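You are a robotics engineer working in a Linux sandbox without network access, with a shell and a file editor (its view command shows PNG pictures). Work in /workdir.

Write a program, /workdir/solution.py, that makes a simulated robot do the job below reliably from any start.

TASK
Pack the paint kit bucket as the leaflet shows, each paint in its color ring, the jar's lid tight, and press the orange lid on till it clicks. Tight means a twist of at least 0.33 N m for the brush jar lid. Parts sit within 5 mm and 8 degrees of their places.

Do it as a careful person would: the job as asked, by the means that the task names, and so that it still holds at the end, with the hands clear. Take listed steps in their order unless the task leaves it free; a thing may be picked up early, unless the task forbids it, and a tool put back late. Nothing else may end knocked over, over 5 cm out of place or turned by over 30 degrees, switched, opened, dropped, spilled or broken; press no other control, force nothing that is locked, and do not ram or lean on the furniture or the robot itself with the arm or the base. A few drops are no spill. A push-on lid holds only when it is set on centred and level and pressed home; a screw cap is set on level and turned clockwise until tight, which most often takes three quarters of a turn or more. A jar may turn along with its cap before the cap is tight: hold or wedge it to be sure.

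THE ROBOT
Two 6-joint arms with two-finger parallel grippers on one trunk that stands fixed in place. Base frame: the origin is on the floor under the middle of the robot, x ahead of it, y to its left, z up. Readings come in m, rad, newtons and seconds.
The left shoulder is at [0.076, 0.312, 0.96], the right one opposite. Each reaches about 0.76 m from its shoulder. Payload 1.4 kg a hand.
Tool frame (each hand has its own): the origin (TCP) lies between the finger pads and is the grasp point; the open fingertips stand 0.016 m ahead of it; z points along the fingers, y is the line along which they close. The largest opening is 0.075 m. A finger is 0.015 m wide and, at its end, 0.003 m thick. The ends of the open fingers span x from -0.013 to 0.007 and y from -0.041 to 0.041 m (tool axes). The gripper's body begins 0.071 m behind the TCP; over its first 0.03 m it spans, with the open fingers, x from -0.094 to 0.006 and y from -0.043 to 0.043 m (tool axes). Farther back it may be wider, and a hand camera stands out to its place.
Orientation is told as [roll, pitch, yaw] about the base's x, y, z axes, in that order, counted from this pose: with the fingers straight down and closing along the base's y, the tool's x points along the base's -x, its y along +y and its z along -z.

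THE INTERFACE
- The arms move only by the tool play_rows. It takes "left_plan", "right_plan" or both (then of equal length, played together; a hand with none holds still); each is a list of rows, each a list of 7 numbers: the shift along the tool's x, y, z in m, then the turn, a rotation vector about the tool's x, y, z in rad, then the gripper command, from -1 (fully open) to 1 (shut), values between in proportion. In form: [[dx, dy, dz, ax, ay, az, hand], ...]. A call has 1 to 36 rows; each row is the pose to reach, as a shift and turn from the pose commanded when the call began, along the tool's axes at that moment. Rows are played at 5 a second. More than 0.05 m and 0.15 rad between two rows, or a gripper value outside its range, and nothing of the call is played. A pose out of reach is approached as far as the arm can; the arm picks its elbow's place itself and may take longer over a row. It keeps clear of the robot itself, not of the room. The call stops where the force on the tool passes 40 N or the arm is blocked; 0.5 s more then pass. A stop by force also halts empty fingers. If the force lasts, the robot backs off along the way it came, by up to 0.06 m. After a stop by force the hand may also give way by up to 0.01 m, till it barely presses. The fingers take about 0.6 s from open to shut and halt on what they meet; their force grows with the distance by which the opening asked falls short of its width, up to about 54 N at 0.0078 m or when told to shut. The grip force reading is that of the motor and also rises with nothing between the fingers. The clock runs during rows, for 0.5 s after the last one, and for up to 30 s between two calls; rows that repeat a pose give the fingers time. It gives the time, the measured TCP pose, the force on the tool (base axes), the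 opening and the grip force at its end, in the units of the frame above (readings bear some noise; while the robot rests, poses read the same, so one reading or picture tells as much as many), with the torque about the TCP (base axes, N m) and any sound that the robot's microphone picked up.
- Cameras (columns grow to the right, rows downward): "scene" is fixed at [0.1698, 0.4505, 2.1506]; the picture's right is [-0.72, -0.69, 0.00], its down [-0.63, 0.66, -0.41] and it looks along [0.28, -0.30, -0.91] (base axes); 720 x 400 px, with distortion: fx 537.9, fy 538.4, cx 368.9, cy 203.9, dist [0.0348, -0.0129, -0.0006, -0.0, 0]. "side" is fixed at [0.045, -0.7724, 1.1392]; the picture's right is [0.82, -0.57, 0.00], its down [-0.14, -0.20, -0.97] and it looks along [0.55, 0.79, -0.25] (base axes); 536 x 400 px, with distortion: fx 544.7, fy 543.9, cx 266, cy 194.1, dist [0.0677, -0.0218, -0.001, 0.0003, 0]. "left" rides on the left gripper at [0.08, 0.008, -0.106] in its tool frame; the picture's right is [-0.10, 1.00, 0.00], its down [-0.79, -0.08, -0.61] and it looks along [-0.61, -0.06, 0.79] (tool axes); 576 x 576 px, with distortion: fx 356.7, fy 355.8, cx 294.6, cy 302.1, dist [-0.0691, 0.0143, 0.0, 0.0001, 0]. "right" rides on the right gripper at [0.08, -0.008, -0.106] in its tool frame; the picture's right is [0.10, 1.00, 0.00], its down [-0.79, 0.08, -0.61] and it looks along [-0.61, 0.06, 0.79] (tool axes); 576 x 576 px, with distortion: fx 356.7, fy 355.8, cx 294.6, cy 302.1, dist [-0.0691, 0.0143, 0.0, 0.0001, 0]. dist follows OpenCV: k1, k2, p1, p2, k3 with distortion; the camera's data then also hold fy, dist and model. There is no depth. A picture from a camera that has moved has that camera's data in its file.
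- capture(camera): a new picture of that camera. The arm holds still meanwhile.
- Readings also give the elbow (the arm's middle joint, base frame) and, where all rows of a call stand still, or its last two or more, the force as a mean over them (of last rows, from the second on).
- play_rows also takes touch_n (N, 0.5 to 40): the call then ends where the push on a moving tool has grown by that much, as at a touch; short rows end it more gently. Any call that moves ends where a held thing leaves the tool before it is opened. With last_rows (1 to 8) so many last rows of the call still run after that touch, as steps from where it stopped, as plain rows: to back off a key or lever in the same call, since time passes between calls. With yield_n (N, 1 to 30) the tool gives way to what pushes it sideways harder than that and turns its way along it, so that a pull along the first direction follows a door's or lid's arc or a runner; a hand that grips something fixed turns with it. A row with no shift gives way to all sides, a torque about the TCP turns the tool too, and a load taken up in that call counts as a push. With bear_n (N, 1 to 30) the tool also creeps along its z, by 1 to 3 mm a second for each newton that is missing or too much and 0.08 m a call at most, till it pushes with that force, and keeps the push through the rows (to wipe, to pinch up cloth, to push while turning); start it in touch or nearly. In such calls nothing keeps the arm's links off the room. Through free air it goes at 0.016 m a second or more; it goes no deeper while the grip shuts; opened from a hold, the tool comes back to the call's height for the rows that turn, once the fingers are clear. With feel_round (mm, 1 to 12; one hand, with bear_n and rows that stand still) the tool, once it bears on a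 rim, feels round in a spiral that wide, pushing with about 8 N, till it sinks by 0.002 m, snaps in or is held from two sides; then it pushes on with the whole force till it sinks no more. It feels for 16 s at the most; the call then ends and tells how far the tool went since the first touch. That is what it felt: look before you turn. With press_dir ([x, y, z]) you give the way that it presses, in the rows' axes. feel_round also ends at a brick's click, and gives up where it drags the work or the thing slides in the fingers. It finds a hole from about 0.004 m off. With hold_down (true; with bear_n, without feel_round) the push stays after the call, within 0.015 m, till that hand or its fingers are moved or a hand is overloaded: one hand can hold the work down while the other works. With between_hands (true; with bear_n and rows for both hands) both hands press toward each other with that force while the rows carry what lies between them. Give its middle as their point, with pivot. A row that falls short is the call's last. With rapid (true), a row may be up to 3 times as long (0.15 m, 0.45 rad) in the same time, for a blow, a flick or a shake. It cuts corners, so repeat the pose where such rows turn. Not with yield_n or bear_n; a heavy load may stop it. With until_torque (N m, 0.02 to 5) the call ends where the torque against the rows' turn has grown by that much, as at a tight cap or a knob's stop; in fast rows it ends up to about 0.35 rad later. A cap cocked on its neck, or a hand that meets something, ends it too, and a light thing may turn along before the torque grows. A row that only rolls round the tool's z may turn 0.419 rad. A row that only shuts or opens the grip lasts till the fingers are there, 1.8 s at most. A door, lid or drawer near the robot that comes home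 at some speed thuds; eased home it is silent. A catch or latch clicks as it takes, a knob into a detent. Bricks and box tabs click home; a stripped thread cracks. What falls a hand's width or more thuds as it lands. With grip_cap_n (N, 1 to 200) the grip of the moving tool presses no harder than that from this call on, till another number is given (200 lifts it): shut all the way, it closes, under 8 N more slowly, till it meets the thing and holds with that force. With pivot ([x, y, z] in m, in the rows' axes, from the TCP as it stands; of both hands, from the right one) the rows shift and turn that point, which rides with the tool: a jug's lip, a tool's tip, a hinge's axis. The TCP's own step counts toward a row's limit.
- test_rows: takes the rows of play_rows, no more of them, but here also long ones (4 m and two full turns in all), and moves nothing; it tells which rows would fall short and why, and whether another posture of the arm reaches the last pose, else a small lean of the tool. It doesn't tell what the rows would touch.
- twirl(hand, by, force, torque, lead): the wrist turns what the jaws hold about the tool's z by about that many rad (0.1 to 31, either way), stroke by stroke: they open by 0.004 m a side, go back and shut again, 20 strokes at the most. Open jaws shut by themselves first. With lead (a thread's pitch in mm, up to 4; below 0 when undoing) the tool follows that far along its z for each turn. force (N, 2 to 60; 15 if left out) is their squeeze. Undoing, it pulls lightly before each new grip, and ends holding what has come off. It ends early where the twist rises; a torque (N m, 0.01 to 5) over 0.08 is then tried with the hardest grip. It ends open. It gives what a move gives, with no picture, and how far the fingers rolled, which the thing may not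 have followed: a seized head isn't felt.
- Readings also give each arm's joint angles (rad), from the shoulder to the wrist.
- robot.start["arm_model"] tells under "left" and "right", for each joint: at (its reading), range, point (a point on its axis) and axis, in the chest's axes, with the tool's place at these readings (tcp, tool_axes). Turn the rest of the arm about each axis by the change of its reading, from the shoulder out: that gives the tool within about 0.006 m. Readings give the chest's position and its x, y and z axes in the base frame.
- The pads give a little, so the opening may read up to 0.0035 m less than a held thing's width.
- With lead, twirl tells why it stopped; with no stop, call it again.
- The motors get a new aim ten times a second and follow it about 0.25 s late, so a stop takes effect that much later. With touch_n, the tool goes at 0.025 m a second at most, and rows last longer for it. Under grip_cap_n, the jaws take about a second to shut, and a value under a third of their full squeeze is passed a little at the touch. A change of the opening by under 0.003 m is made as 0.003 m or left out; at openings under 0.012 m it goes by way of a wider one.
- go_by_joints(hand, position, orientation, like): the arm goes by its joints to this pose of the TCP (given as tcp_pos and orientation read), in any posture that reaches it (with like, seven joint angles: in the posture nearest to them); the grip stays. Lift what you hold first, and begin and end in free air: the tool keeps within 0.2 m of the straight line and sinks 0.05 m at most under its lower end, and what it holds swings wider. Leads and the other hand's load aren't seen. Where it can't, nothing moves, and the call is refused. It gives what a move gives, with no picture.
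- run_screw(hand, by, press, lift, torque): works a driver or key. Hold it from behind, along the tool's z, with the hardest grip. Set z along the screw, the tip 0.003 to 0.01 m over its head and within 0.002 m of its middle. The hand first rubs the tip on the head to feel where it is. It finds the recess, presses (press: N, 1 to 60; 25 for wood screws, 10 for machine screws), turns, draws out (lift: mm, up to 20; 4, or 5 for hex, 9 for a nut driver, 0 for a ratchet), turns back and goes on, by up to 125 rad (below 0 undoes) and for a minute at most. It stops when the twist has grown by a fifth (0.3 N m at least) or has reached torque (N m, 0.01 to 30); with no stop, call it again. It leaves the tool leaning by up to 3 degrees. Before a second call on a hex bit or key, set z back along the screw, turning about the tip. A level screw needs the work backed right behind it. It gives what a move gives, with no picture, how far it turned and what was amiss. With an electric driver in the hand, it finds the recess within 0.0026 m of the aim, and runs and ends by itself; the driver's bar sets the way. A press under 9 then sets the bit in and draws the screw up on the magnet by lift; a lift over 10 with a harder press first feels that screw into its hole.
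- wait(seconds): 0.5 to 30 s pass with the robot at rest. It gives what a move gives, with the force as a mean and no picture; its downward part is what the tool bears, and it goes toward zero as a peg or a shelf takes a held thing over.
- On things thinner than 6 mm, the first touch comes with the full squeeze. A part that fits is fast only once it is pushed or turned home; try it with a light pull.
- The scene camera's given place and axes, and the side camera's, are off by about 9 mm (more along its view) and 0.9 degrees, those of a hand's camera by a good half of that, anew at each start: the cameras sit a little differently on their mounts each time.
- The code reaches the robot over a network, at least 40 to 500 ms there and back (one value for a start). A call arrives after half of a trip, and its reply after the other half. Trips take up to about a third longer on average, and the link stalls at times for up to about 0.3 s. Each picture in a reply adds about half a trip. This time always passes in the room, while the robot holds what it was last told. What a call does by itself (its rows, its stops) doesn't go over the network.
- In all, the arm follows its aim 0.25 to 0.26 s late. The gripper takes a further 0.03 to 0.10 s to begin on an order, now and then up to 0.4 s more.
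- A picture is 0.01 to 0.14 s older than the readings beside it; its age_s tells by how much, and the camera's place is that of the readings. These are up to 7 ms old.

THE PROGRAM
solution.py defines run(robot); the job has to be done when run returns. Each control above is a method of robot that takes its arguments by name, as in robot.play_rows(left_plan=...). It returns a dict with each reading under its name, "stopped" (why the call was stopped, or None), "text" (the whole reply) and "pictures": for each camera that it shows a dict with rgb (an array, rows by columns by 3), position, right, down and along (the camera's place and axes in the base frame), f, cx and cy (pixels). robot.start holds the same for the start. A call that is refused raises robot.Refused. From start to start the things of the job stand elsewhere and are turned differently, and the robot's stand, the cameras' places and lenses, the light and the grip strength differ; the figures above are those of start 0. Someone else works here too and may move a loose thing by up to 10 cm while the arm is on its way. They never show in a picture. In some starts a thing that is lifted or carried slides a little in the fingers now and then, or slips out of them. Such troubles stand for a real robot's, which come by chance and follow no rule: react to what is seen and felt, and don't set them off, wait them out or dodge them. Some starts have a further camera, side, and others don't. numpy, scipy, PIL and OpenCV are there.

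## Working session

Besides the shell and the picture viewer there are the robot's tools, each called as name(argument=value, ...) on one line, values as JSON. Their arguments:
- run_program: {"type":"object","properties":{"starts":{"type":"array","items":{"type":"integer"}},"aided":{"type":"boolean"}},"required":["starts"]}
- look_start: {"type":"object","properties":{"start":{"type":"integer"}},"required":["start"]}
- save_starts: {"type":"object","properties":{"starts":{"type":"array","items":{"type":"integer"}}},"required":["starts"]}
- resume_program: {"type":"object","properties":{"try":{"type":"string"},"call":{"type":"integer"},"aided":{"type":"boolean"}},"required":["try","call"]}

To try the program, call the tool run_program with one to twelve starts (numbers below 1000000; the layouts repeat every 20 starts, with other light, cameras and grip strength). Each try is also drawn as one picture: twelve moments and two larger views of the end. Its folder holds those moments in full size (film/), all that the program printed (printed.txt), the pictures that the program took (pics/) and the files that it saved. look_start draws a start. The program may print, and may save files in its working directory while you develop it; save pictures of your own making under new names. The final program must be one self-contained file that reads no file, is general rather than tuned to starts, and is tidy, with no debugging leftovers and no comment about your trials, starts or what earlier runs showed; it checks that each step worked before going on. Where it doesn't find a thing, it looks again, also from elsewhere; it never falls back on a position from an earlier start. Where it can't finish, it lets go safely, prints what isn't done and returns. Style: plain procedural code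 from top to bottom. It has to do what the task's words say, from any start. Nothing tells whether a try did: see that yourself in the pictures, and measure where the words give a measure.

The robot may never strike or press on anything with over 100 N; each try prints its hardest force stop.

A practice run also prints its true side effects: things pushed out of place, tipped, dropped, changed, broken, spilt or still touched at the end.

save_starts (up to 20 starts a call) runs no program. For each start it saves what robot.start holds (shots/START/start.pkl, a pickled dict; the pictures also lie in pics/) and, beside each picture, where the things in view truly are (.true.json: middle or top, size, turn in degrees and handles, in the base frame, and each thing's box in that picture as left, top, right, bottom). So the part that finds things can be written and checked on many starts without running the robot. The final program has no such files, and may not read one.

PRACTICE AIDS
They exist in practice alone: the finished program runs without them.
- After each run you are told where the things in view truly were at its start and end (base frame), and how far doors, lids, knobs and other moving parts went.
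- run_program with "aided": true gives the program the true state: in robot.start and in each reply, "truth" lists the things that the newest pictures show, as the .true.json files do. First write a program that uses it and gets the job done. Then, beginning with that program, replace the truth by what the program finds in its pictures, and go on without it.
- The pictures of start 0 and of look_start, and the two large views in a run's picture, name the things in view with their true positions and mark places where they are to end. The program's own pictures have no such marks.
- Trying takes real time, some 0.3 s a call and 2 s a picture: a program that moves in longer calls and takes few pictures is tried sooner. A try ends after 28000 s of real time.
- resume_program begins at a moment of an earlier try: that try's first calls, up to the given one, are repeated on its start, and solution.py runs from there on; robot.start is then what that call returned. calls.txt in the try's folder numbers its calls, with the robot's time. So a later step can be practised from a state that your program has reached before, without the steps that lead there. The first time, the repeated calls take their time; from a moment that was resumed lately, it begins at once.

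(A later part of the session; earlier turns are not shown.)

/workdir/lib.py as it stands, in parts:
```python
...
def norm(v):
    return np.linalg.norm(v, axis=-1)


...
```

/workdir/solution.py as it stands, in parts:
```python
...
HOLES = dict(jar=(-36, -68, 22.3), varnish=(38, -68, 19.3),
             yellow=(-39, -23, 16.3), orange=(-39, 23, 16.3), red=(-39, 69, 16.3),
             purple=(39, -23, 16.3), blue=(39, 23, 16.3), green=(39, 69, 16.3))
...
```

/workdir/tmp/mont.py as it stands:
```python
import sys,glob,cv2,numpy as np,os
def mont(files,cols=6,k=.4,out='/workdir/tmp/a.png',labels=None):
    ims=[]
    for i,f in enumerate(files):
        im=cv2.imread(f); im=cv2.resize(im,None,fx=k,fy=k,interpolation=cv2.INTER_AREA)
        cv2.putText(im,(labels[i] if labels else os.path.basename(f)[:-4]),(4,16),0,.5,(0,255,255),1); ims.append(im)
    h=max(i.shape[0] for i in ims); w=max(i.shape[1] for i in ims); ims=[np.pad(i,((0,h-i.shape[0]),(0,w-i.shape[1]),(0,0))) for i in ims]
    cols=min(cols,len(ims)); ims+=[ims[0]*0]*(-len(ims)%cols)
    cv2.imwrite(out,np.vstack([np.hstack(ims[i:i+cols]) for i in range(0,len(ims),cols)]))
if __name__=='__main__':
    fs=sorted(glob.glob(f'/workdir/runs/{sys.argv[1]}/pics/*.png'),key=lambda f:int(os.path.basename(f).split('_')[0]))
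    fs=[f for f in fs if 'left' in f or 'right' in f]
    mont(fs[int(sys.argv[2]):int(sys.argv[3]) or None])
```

View /workdir/tmp/a.png

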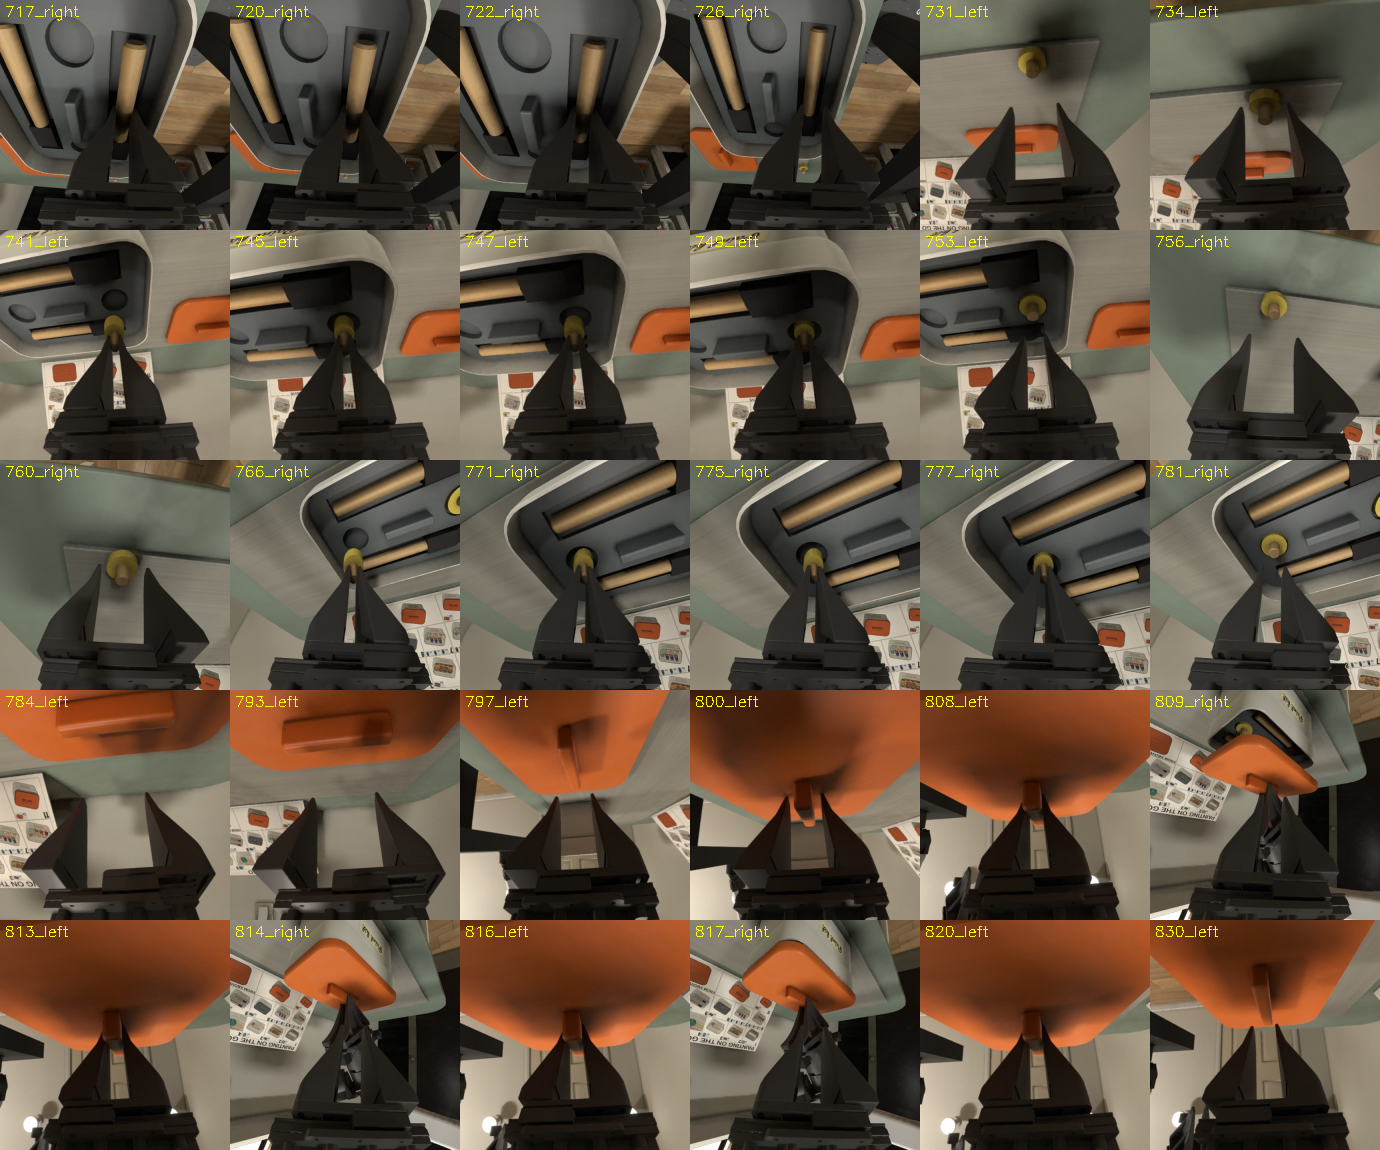

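```bash
cd /workdir; cat > tmp/chk.py <<'E'
import numpy as np
D={
80:((.45,-.027,-94),[(.415,.046),(.412,0),(.409,-.046),(.492,.039),(.49,-.006),(.486,-.051),(.482,-.098),(.408,-.093)],(.452,-.027,-93),[(.497,-.031),(.407,-.027),(.455,.04),(.45,-.092)],(.451,-.027,-93)),
81:((.472,-.019,-89),[(.431,.051),(.432,.005),(.433,-.041),(.509,.051),(.511,.005),(.511,-.04),(.512,-.087),(.437,-.087)],(.472,-.019,-88),[(.518,-.019),(.425,-.023),(.468,.046),(.474,-.084)],(.473,-.018,-88)),
82:((.462,-.021,-90),[(.422,.048),(.423,.002),(.423,-.044),(.5,.048),(.5,.002),(.502,-.044),(.499,-.089),(.427,-.09)],(.462,-.019,-89),[(.508,-.021),(.415,-.021),(.46,.047),(.461,-.085)],(.463,-.02,-89)),
83:((.481,-.032,-90),[(.441,.038),(.441,-.009),(.442,-.054),(.519,.036),(.52,-.01),(.52,-.054),(.519,-.1),(.446,-.1)],(.482,-.032,-89),[(.527,-.034),(.435,-.031),(np.nan,np.nan),(.481,-.097)],(.483,-.032,-89)),
84:((.46,-.029,-90),[(.421,.04),(.421,-.005),(.421,-.051),(.498,.04),(.5,-.006),(.498,-.051),(.498,-.096),(.425,-.096)],(.459,-.027,-90),[(.504,-.029),(.411,-.028),(.459,.041),(.457,-.094)],(.46,-.027,-91)),
85:((.46,-.018,-91),[(.422,.053),(.421,.007),(.421,-.039),(.5,.05),(.498,.004),(.498,-.041),(.497,-.086),(.424,-.086)],(.462,-.019,-91),[(.508,-.021),(.415,-.018),(.462,.049),(.461,-.086)],(.461,-.019,-91)),
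86:((.451,-.038,-96),[(.42,.035),(.414,-.011),(.409,-.056),(.496,.025),(.492,-.02),(.487,-.066),(.48,-.109),(.407,-.102)],(.451,-.037,-96),[(.496,-.044),(.404,-.035),(.456,.03),(.443,-.102)],(.452,-.037,-96)),
87:((.453,-.026,-91),[(.414,.044),(.414,-.002),(.413,-.048),(.492,.042),(.492,-.003),(.491,-.049),(.489,-.095),(.416,-.094)],(.452,-.025,-90),[(.498,-.028),(.405,-.026),(.452,.043),(.451,-.092)],(.453,-.025,-90)),
88:((.456,-.03,-92),[(.421,.042),(.417,-.004),(.416,-.05),(.498,.037),(.495,-.009),(.493,-.054),(.491,-.099),(.418,-.097)],(.455,-.03,-92),[(.501,-.034),(.407,-.031),(.455,.035),(.451,-.096)],(.455,-.03,-92)),
89:((.462,-.032,-91),[(.424,.039),(.422,-.007),(.423,-.053),(.501,.036),(.501,-.009),(.5,-.055),(.498,-.1),(.425,-.099)],(.462,-.033,-90),[(.508,-.034),(.415,-.035),(.461,.033),(.461,-.101)],(.462,-.033,-91)),
90:((.451,-.021,-90),[(.412,.049),(.411,.003),(.412,-.044),(.489,.047),(.489,.002),(.489,-.044),(.487,-.09),(.414,-.09)],(.451,-.022,-89),[(.497,-.024),(.404,-.026),(.45,.045),(.451,-.089)],(.452,-.022,-90)),
91:((.469,-.028,-89),[(.428,.041),(.429,-.004),(.431,-.05),(.506,.041),(.506,-.004),(.508,-.049),(.509,-.094),(.435,-.096)],(.469,-.027,-89),[(.515,-.028),(.422,-.03),(.467,.04),(.469,-.093)],(.47,-.026,-89)),
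}
def rel(o,p):
    a=np.radians(o[2]+90); R=np.array([[np.cos(a),np.sin(a)],[-np.sin(a),np.cos(a)]]); return (np.array(p)-o[:2])@R.T*1e3
A=np.array([np.vstack([rel(c,b),rel(t,s),rel(l,[c[:2],t[:2]])]) for c,b,t,s,l in D.values()])
m=np.nanmedian(A,0); print(m.round(1)); print(dict(zip(D,np.nanmax(np.linalg.norm(A-m,axis=2),1).round(1).tolist())))
E
python tmp/chk.py; grep -n "SEATS\b" -A22 src/b_shapes.py | head -60; for s in 80 81 82 83 84 85 86 87 88 89 90 91; do echo $s $(ls runs/060_start$s/pics/*.png | wc -l) $(ls runs/060_start$s/pics/*scene.png | wc -l) $(awk '{print $4}' runs/060_start$s/calls.txt | sort | uniq -c | tr '\n' ' '); done; sed -n 1,3p runs/060_start84/calls.txt
```

```text
[[-39.5  70. ]
 [-39.6  24.1]
 [-39.  -21.9]
 [ 38.   68.7]
 [ 38.5  23. ]
 [ 38.4 -22.3]
 [ 37.3 -67.9]
 [-35.7 -68.3]
 [ 46.   -2.1]
 [-47.   -2.1]
 [ -0.8  67. ]
 [ -1.2 -66. ]
 [ -1.   -0.5]
 [ -1.    0. ]]
{80: 2.8, 81: 2.1, 82: 1.7, 83: 3.9, 84: 1.8, 85: 2.3, 86: 1.8, 87: 1.3, 88: 2.5, 89: 2.0, 90: 1.7, 91: 1.9}
80 205 2 201 capture 610 play_rows
81 198 2 194 capture 596 play_rows
82 200 2 196 capture 597 play_rows
83 191 2 187 capture 587 play_rows
84 295 2 291 capture 749 play_rows
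85 207 2 203 capture 634 play_rows
86 269 3 265 capture 783 play_rows
87 194 2 190 capture 593 play_rows
88 184 2 180 capture 547 play_rows
89 209 2 205 capture 621 play_rows
90 210 2 206 capture 603 play_rows
91 222 2 218 capture 650 play_rows
1 4.2 s play_rows
2 4.3 s capture
3 28.8 s play_rows
```

```bash
cd /workdir; cat > tmp/mont2.py <<'E'
import sys,glob,os
sys.path.insert(0,'/workdir/tmp')
from mont import mont
fs=sorted(glob.glob(f'/workdir/runs/{sys.argv[1]}/pics/*.png'),key=lambda f:int(os.path.basename(f).split('_')[0]))
a,b=int(sys.argv[2]),int(sys.argv[3])
fs=[f for f in fs if ('left' in f or 'right' in f) and a<=int(os.path.basename(f).split('_')[0])<b]
print(len(fs))
mont(fs[::int(sys.argv[6]) if len(sys.argv)>6 else 1],cols=int(sys.argv[4]),k=float(sys.argv[5]))
E
python tmp/mont2.py 060_start84 0 2000 14 .2 2
```

```text
292
```

View /workdir/tmp/a.png

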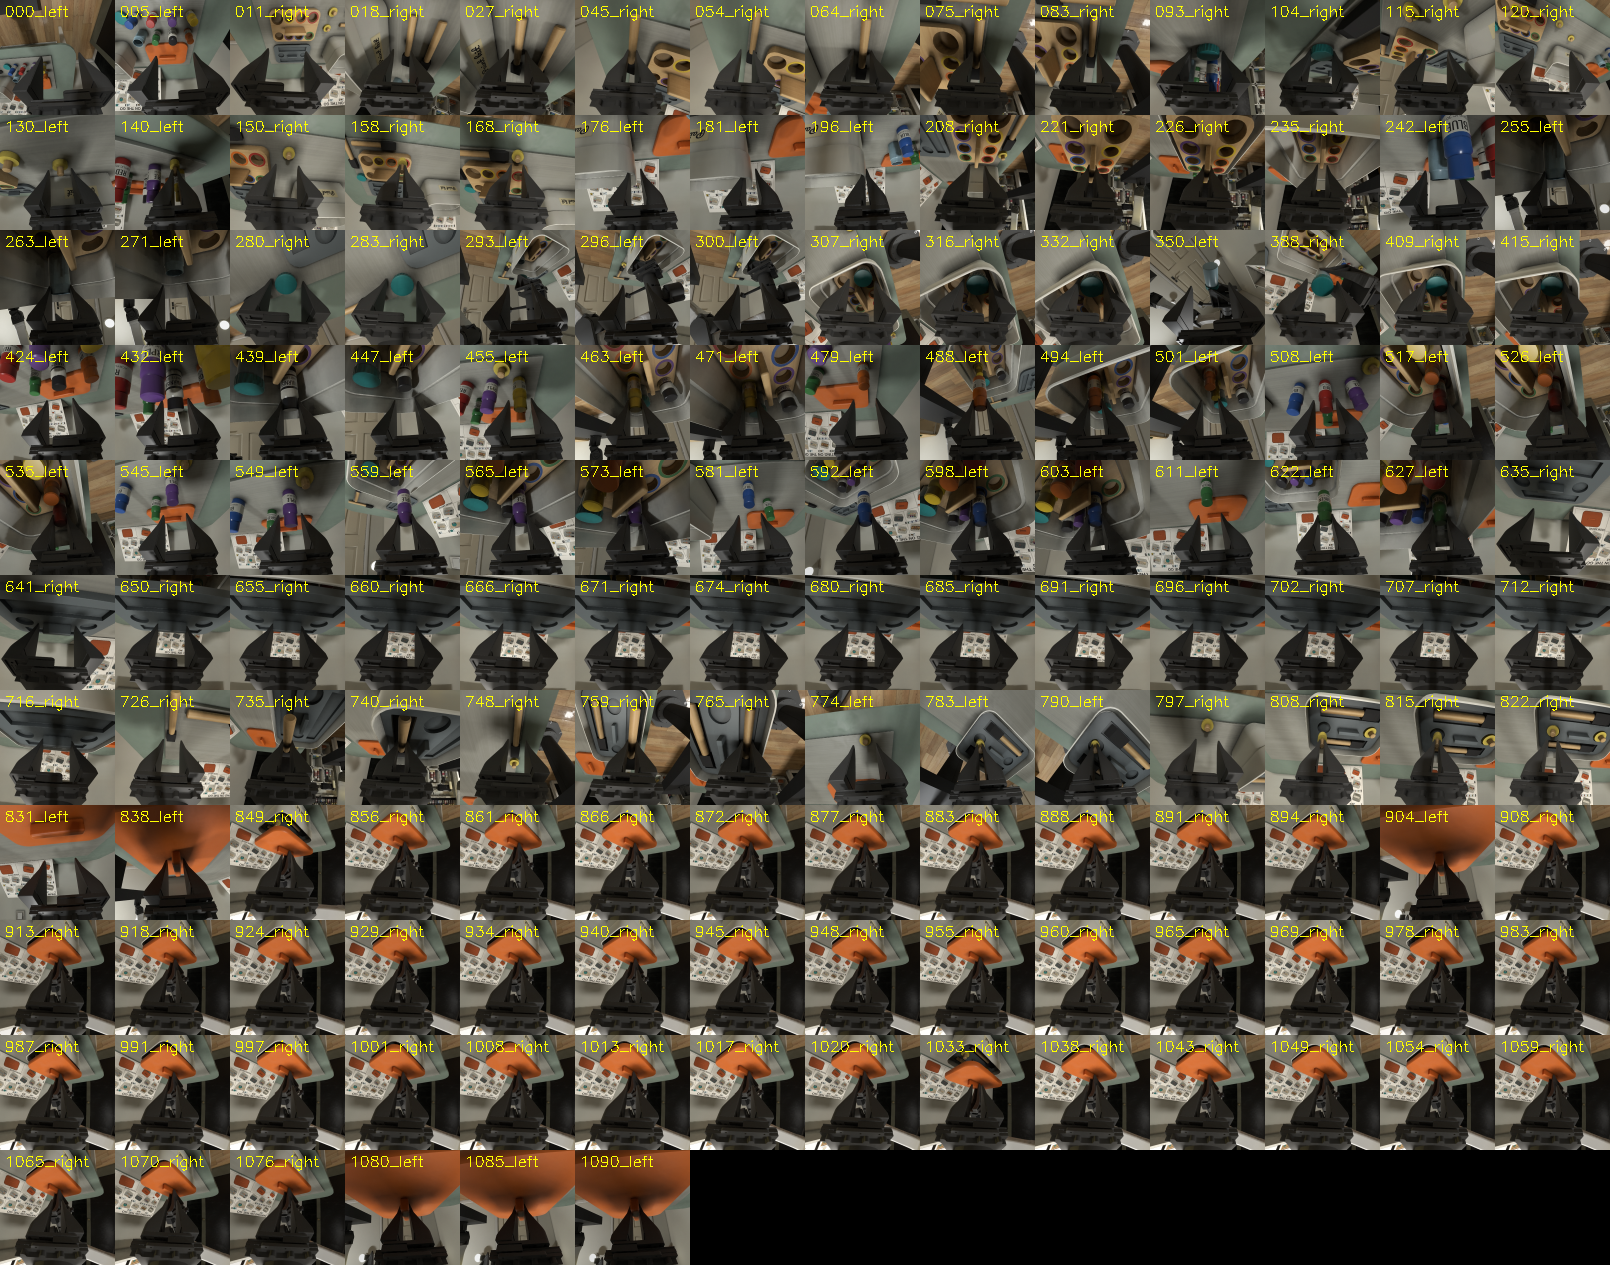

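```bash
cd /workdir; python tmp/mont2.py 060_start86 0 2000 14 .2 2; cp tmp/a.png tmp/b.png; python tmp/mont2.py 060_start91 0 2000 14 .2 2; grep -n "^SEATS\|^WELLS\|^RINGS\|^SLOTS" -A8 src/*.py | head -50
```

```text
265
219
src/j_job.py:7:SEATS = {"caddy": seat_mm("bucket", (0, 0, 4), 94, 8),
src/j_job.py-8-         "jar": seat_mm("caddy", (*HOLES["jar"][:2], 4), 24, 12),
src/j_job.py-9-         "cap": seat_mm("jar", (0, 0, 66), 10, hands=["right"], hidden=True, slack=1.4 * MM),
src/j_job.py-10-         **{name: seat_mm("caddy", (*HOLES[name][:2], 4), 24, 12) for name in ("varnish", *PAINTS)},
src/j_job.py-11-         "tray": seat_mm("bucket", (0, 0, 98.5), 37, hidden=True, slack=0.5 * MM),
src/j_job.py-12-         "brush 1": seat_mm("tray", (46, 0, 3), 9, 3), "brush 2": seat_mm("tray", (-46, 0, 3), 9, 3),
src/j_job.py-13-         "dauber 1": seat_mm("tray", (0, 66, 3), 9), "dauber 2": seat_mm("tray", (0, -66, 3), 9),
src/j_job.py-14-         "lid": seat_mm("bucket", (0, 0, 124), 11.5, hidden=True)}
src/j_job.py-15-WORK_PLACE = frame((0.455, -0.03, 0))
```

View /workdir/tmp/b.png

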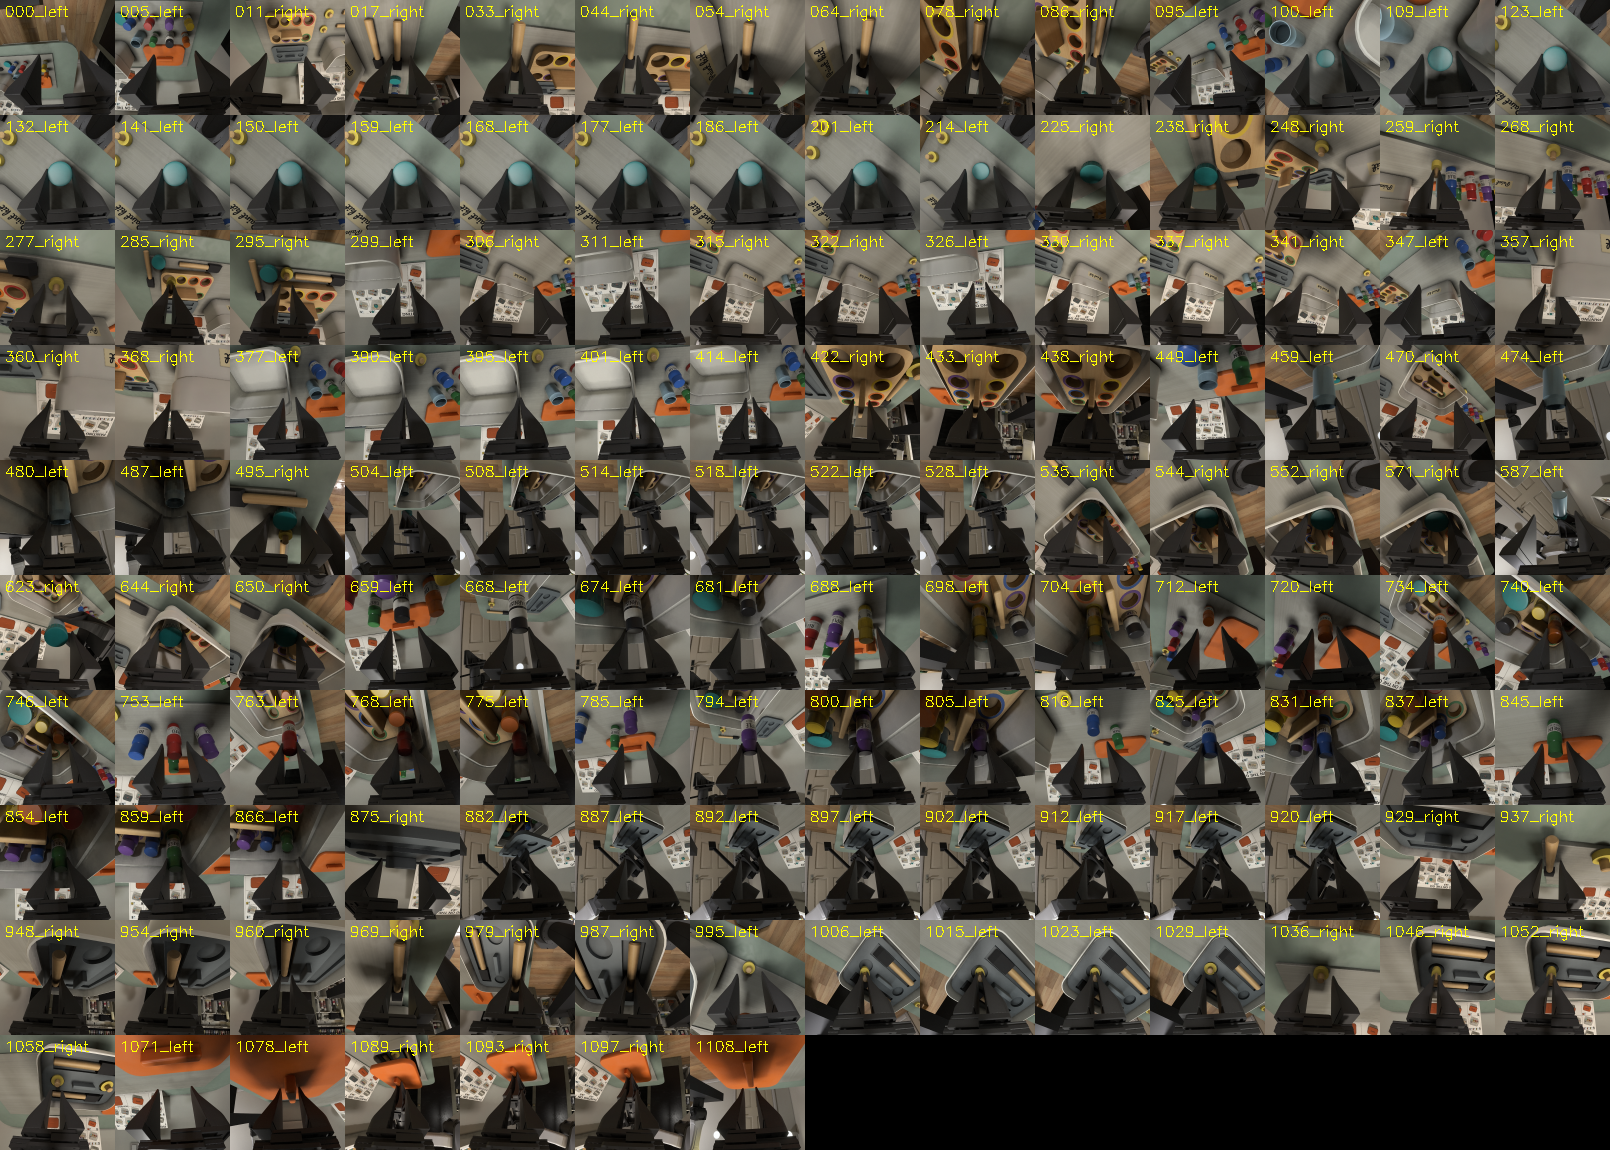

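View /workdir/tmp/a.png

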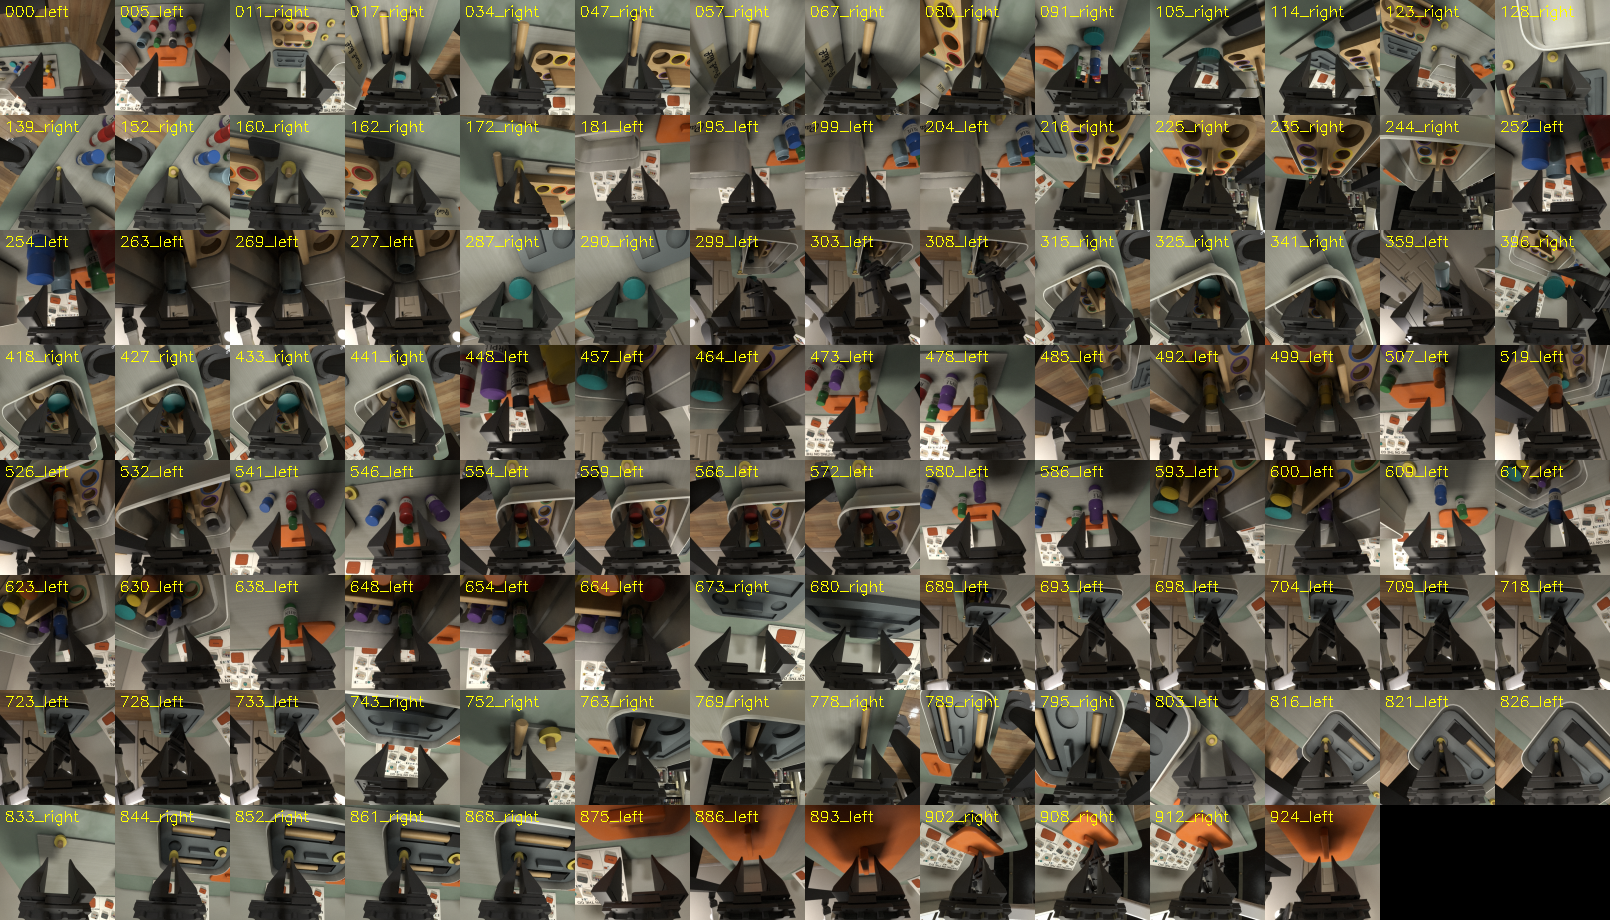

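```bash
cd /workdir; grep -n "^HOLES" -A4 solution.py; cat >> tmp/chk.py <<'E'
import importlib.util
s=importlib.util.spec_from_file_location('s','/workdir/solution.py'); S=importlib.util.module_from_spec(s); s.loader.exec_module(S)
H=np.array([v[:2] for v in S.HOLES.values()],float); names=list(S.HOLES)
N=[H[np.argmin(np.linalg.norm(H-p,axis=1))] for p in m[:8]]; print([names[np.argmin(np.linalg.norm(H-p,axis=1))] for p in m[:8]])
N=np.vstack([N,[(46,0),(-46,0),(0,66),(0,-66),(0,0),(0,0)]])
print('worst mm from nominal',dict(zip(D,np.nanmax(np.linalg.norm(A-N,axis=2),1).round(1).tolist())))
E
python tmp/chk.py | tail -2; cmp solution.py runs/060_start91/solution.py && echo same; grep -n -i "trial\|earlier\|practice\|debug\|truth\|start [0-9]\|TODO\|print(" solution.py; awk 'length>132' solution.py | wc -l; grep -n "^import\|^from\|^class" solution.py; sed -n 1,25p solution.py; sed -n '/^def run/,$p' solution.py
python - <<'E'
import sys,glob,os,json,numpy as np,cv2
sys.path.insert(0,'/workdir/tmp')
from mont import mont
mont([f'/workdir/runs/060_start{s}/pics/{n}.png' for s,n in ((84,'208_right'),(91,'225_right'),(86,'740_left'),(91,'609_left'),(91,'630_left'),(86,'866_left'))],cols=3,k=.8)
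E
```

```text
99:HOLES = dict(jar=(-36, -68, 22.3), varnish=(38, -68, 19.3),
100-             yellow=(-39, -23, 16.3), orange=(-39, 23, 16.3), red=(-39, 69, 16.3),
101-             purple=(39, -23, 16.3), blue=(39, 23, 16.3), green=(39, 69, 16.3))
102-BRUSHES = ("brush 1", "brush 2")
103-SOFT, SQUASH = ("dauber 1", "dauber 2"), 0.357
['red', 'orange', 'yellow', 'green', 'blue', 'purple', 'varnish', 'jar']
worst mm from nominal {80: 2.6, 81: 2.6, 82: 2.8, 83: 3.0, 84: 2.2, 85: 2.3, 86: 3.1, 87: 3.0, 88: 3.3, 89: 2.2, 90: 3.4, 91: 2.4}
same
1326:        trial = altered(pic, C=raised(pic.C, -rise))
1327:        found.append((*search(w, trial, "mat", (0.58, 0), (0.15, 0.15)), rise))
1887:                print(f"the jar's lid is tight: {torque:.2f} N m")
2081:            print(f"trying again, as {trouble}")
2091:    w, todo = new_world(robot), ["bucket", *SEATS]
2096:        while todo:
2097:            surely(w, pack, todo[0])
2098:            todo.pop(0)
2099:        print("the kit is packed and its lid has clicked")
2101:        print(f"stopped, as {trouble}; not done: {', '.join(todo)}")
0
7:from types import SimpleNamespace as Record
9:import cv2
10:import numpy as np
11:from scipy.spatial import KDTree
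12:from scipy.spatial.transform import Rotation
"""Packs the paint kit bucket in the order of its leaflet.

Every thing is a small model of prisms. Each picture is matched to the models' edges, and one Kalman filter
keeps the poses of the things together with the errors of the arms and cameras. The world frame is the base
frame lowered or raised so that the mat lies at z = 0.
"""
from types import SimpleNamespace as Record

import cv2
import numpy as np
from scipy.spatial import KDTree
from scipy.spatial.transform import Rotation

MM = 0.001
DEG = np.pi / 180
X, Y, Z = np.eye(3)
HANDS = ("left", "right")


def altered(record, **changes):
    """A copy of a record with some fields changed."""
    return Record(**{**vars(record), **changes})


# ---------------------------------------------------------------- frames
def run(robot):
    w, todo = new_world(robot), ["bucket", *SEATS]
    try:
        survey(w)
        for name in small_things(w):
            surely(w, clear_for_bucket, name)
        while todo:
            surely(w, pack, todo[0])
            todo.pop(0)
        print("the kit is packed and its lid has clicked")
    except (RuntimeError, ValueError, robot.Refused) as trouble:
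        print(f"stopped, as {trouble}; not done: {', '.join(todo)}")
    withdraw(w)
```

View /workdir/tmp/a.png

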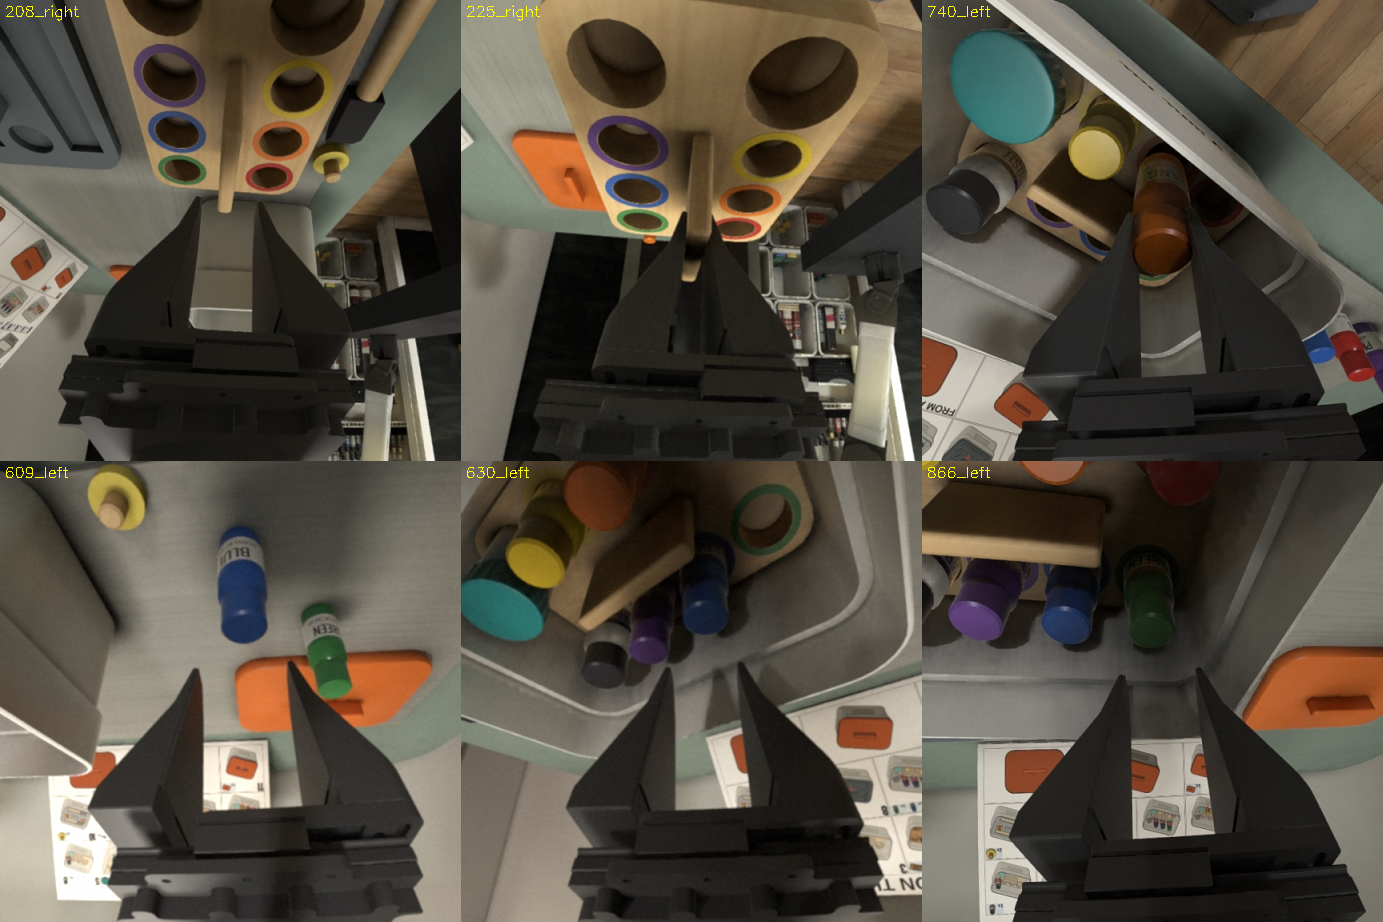

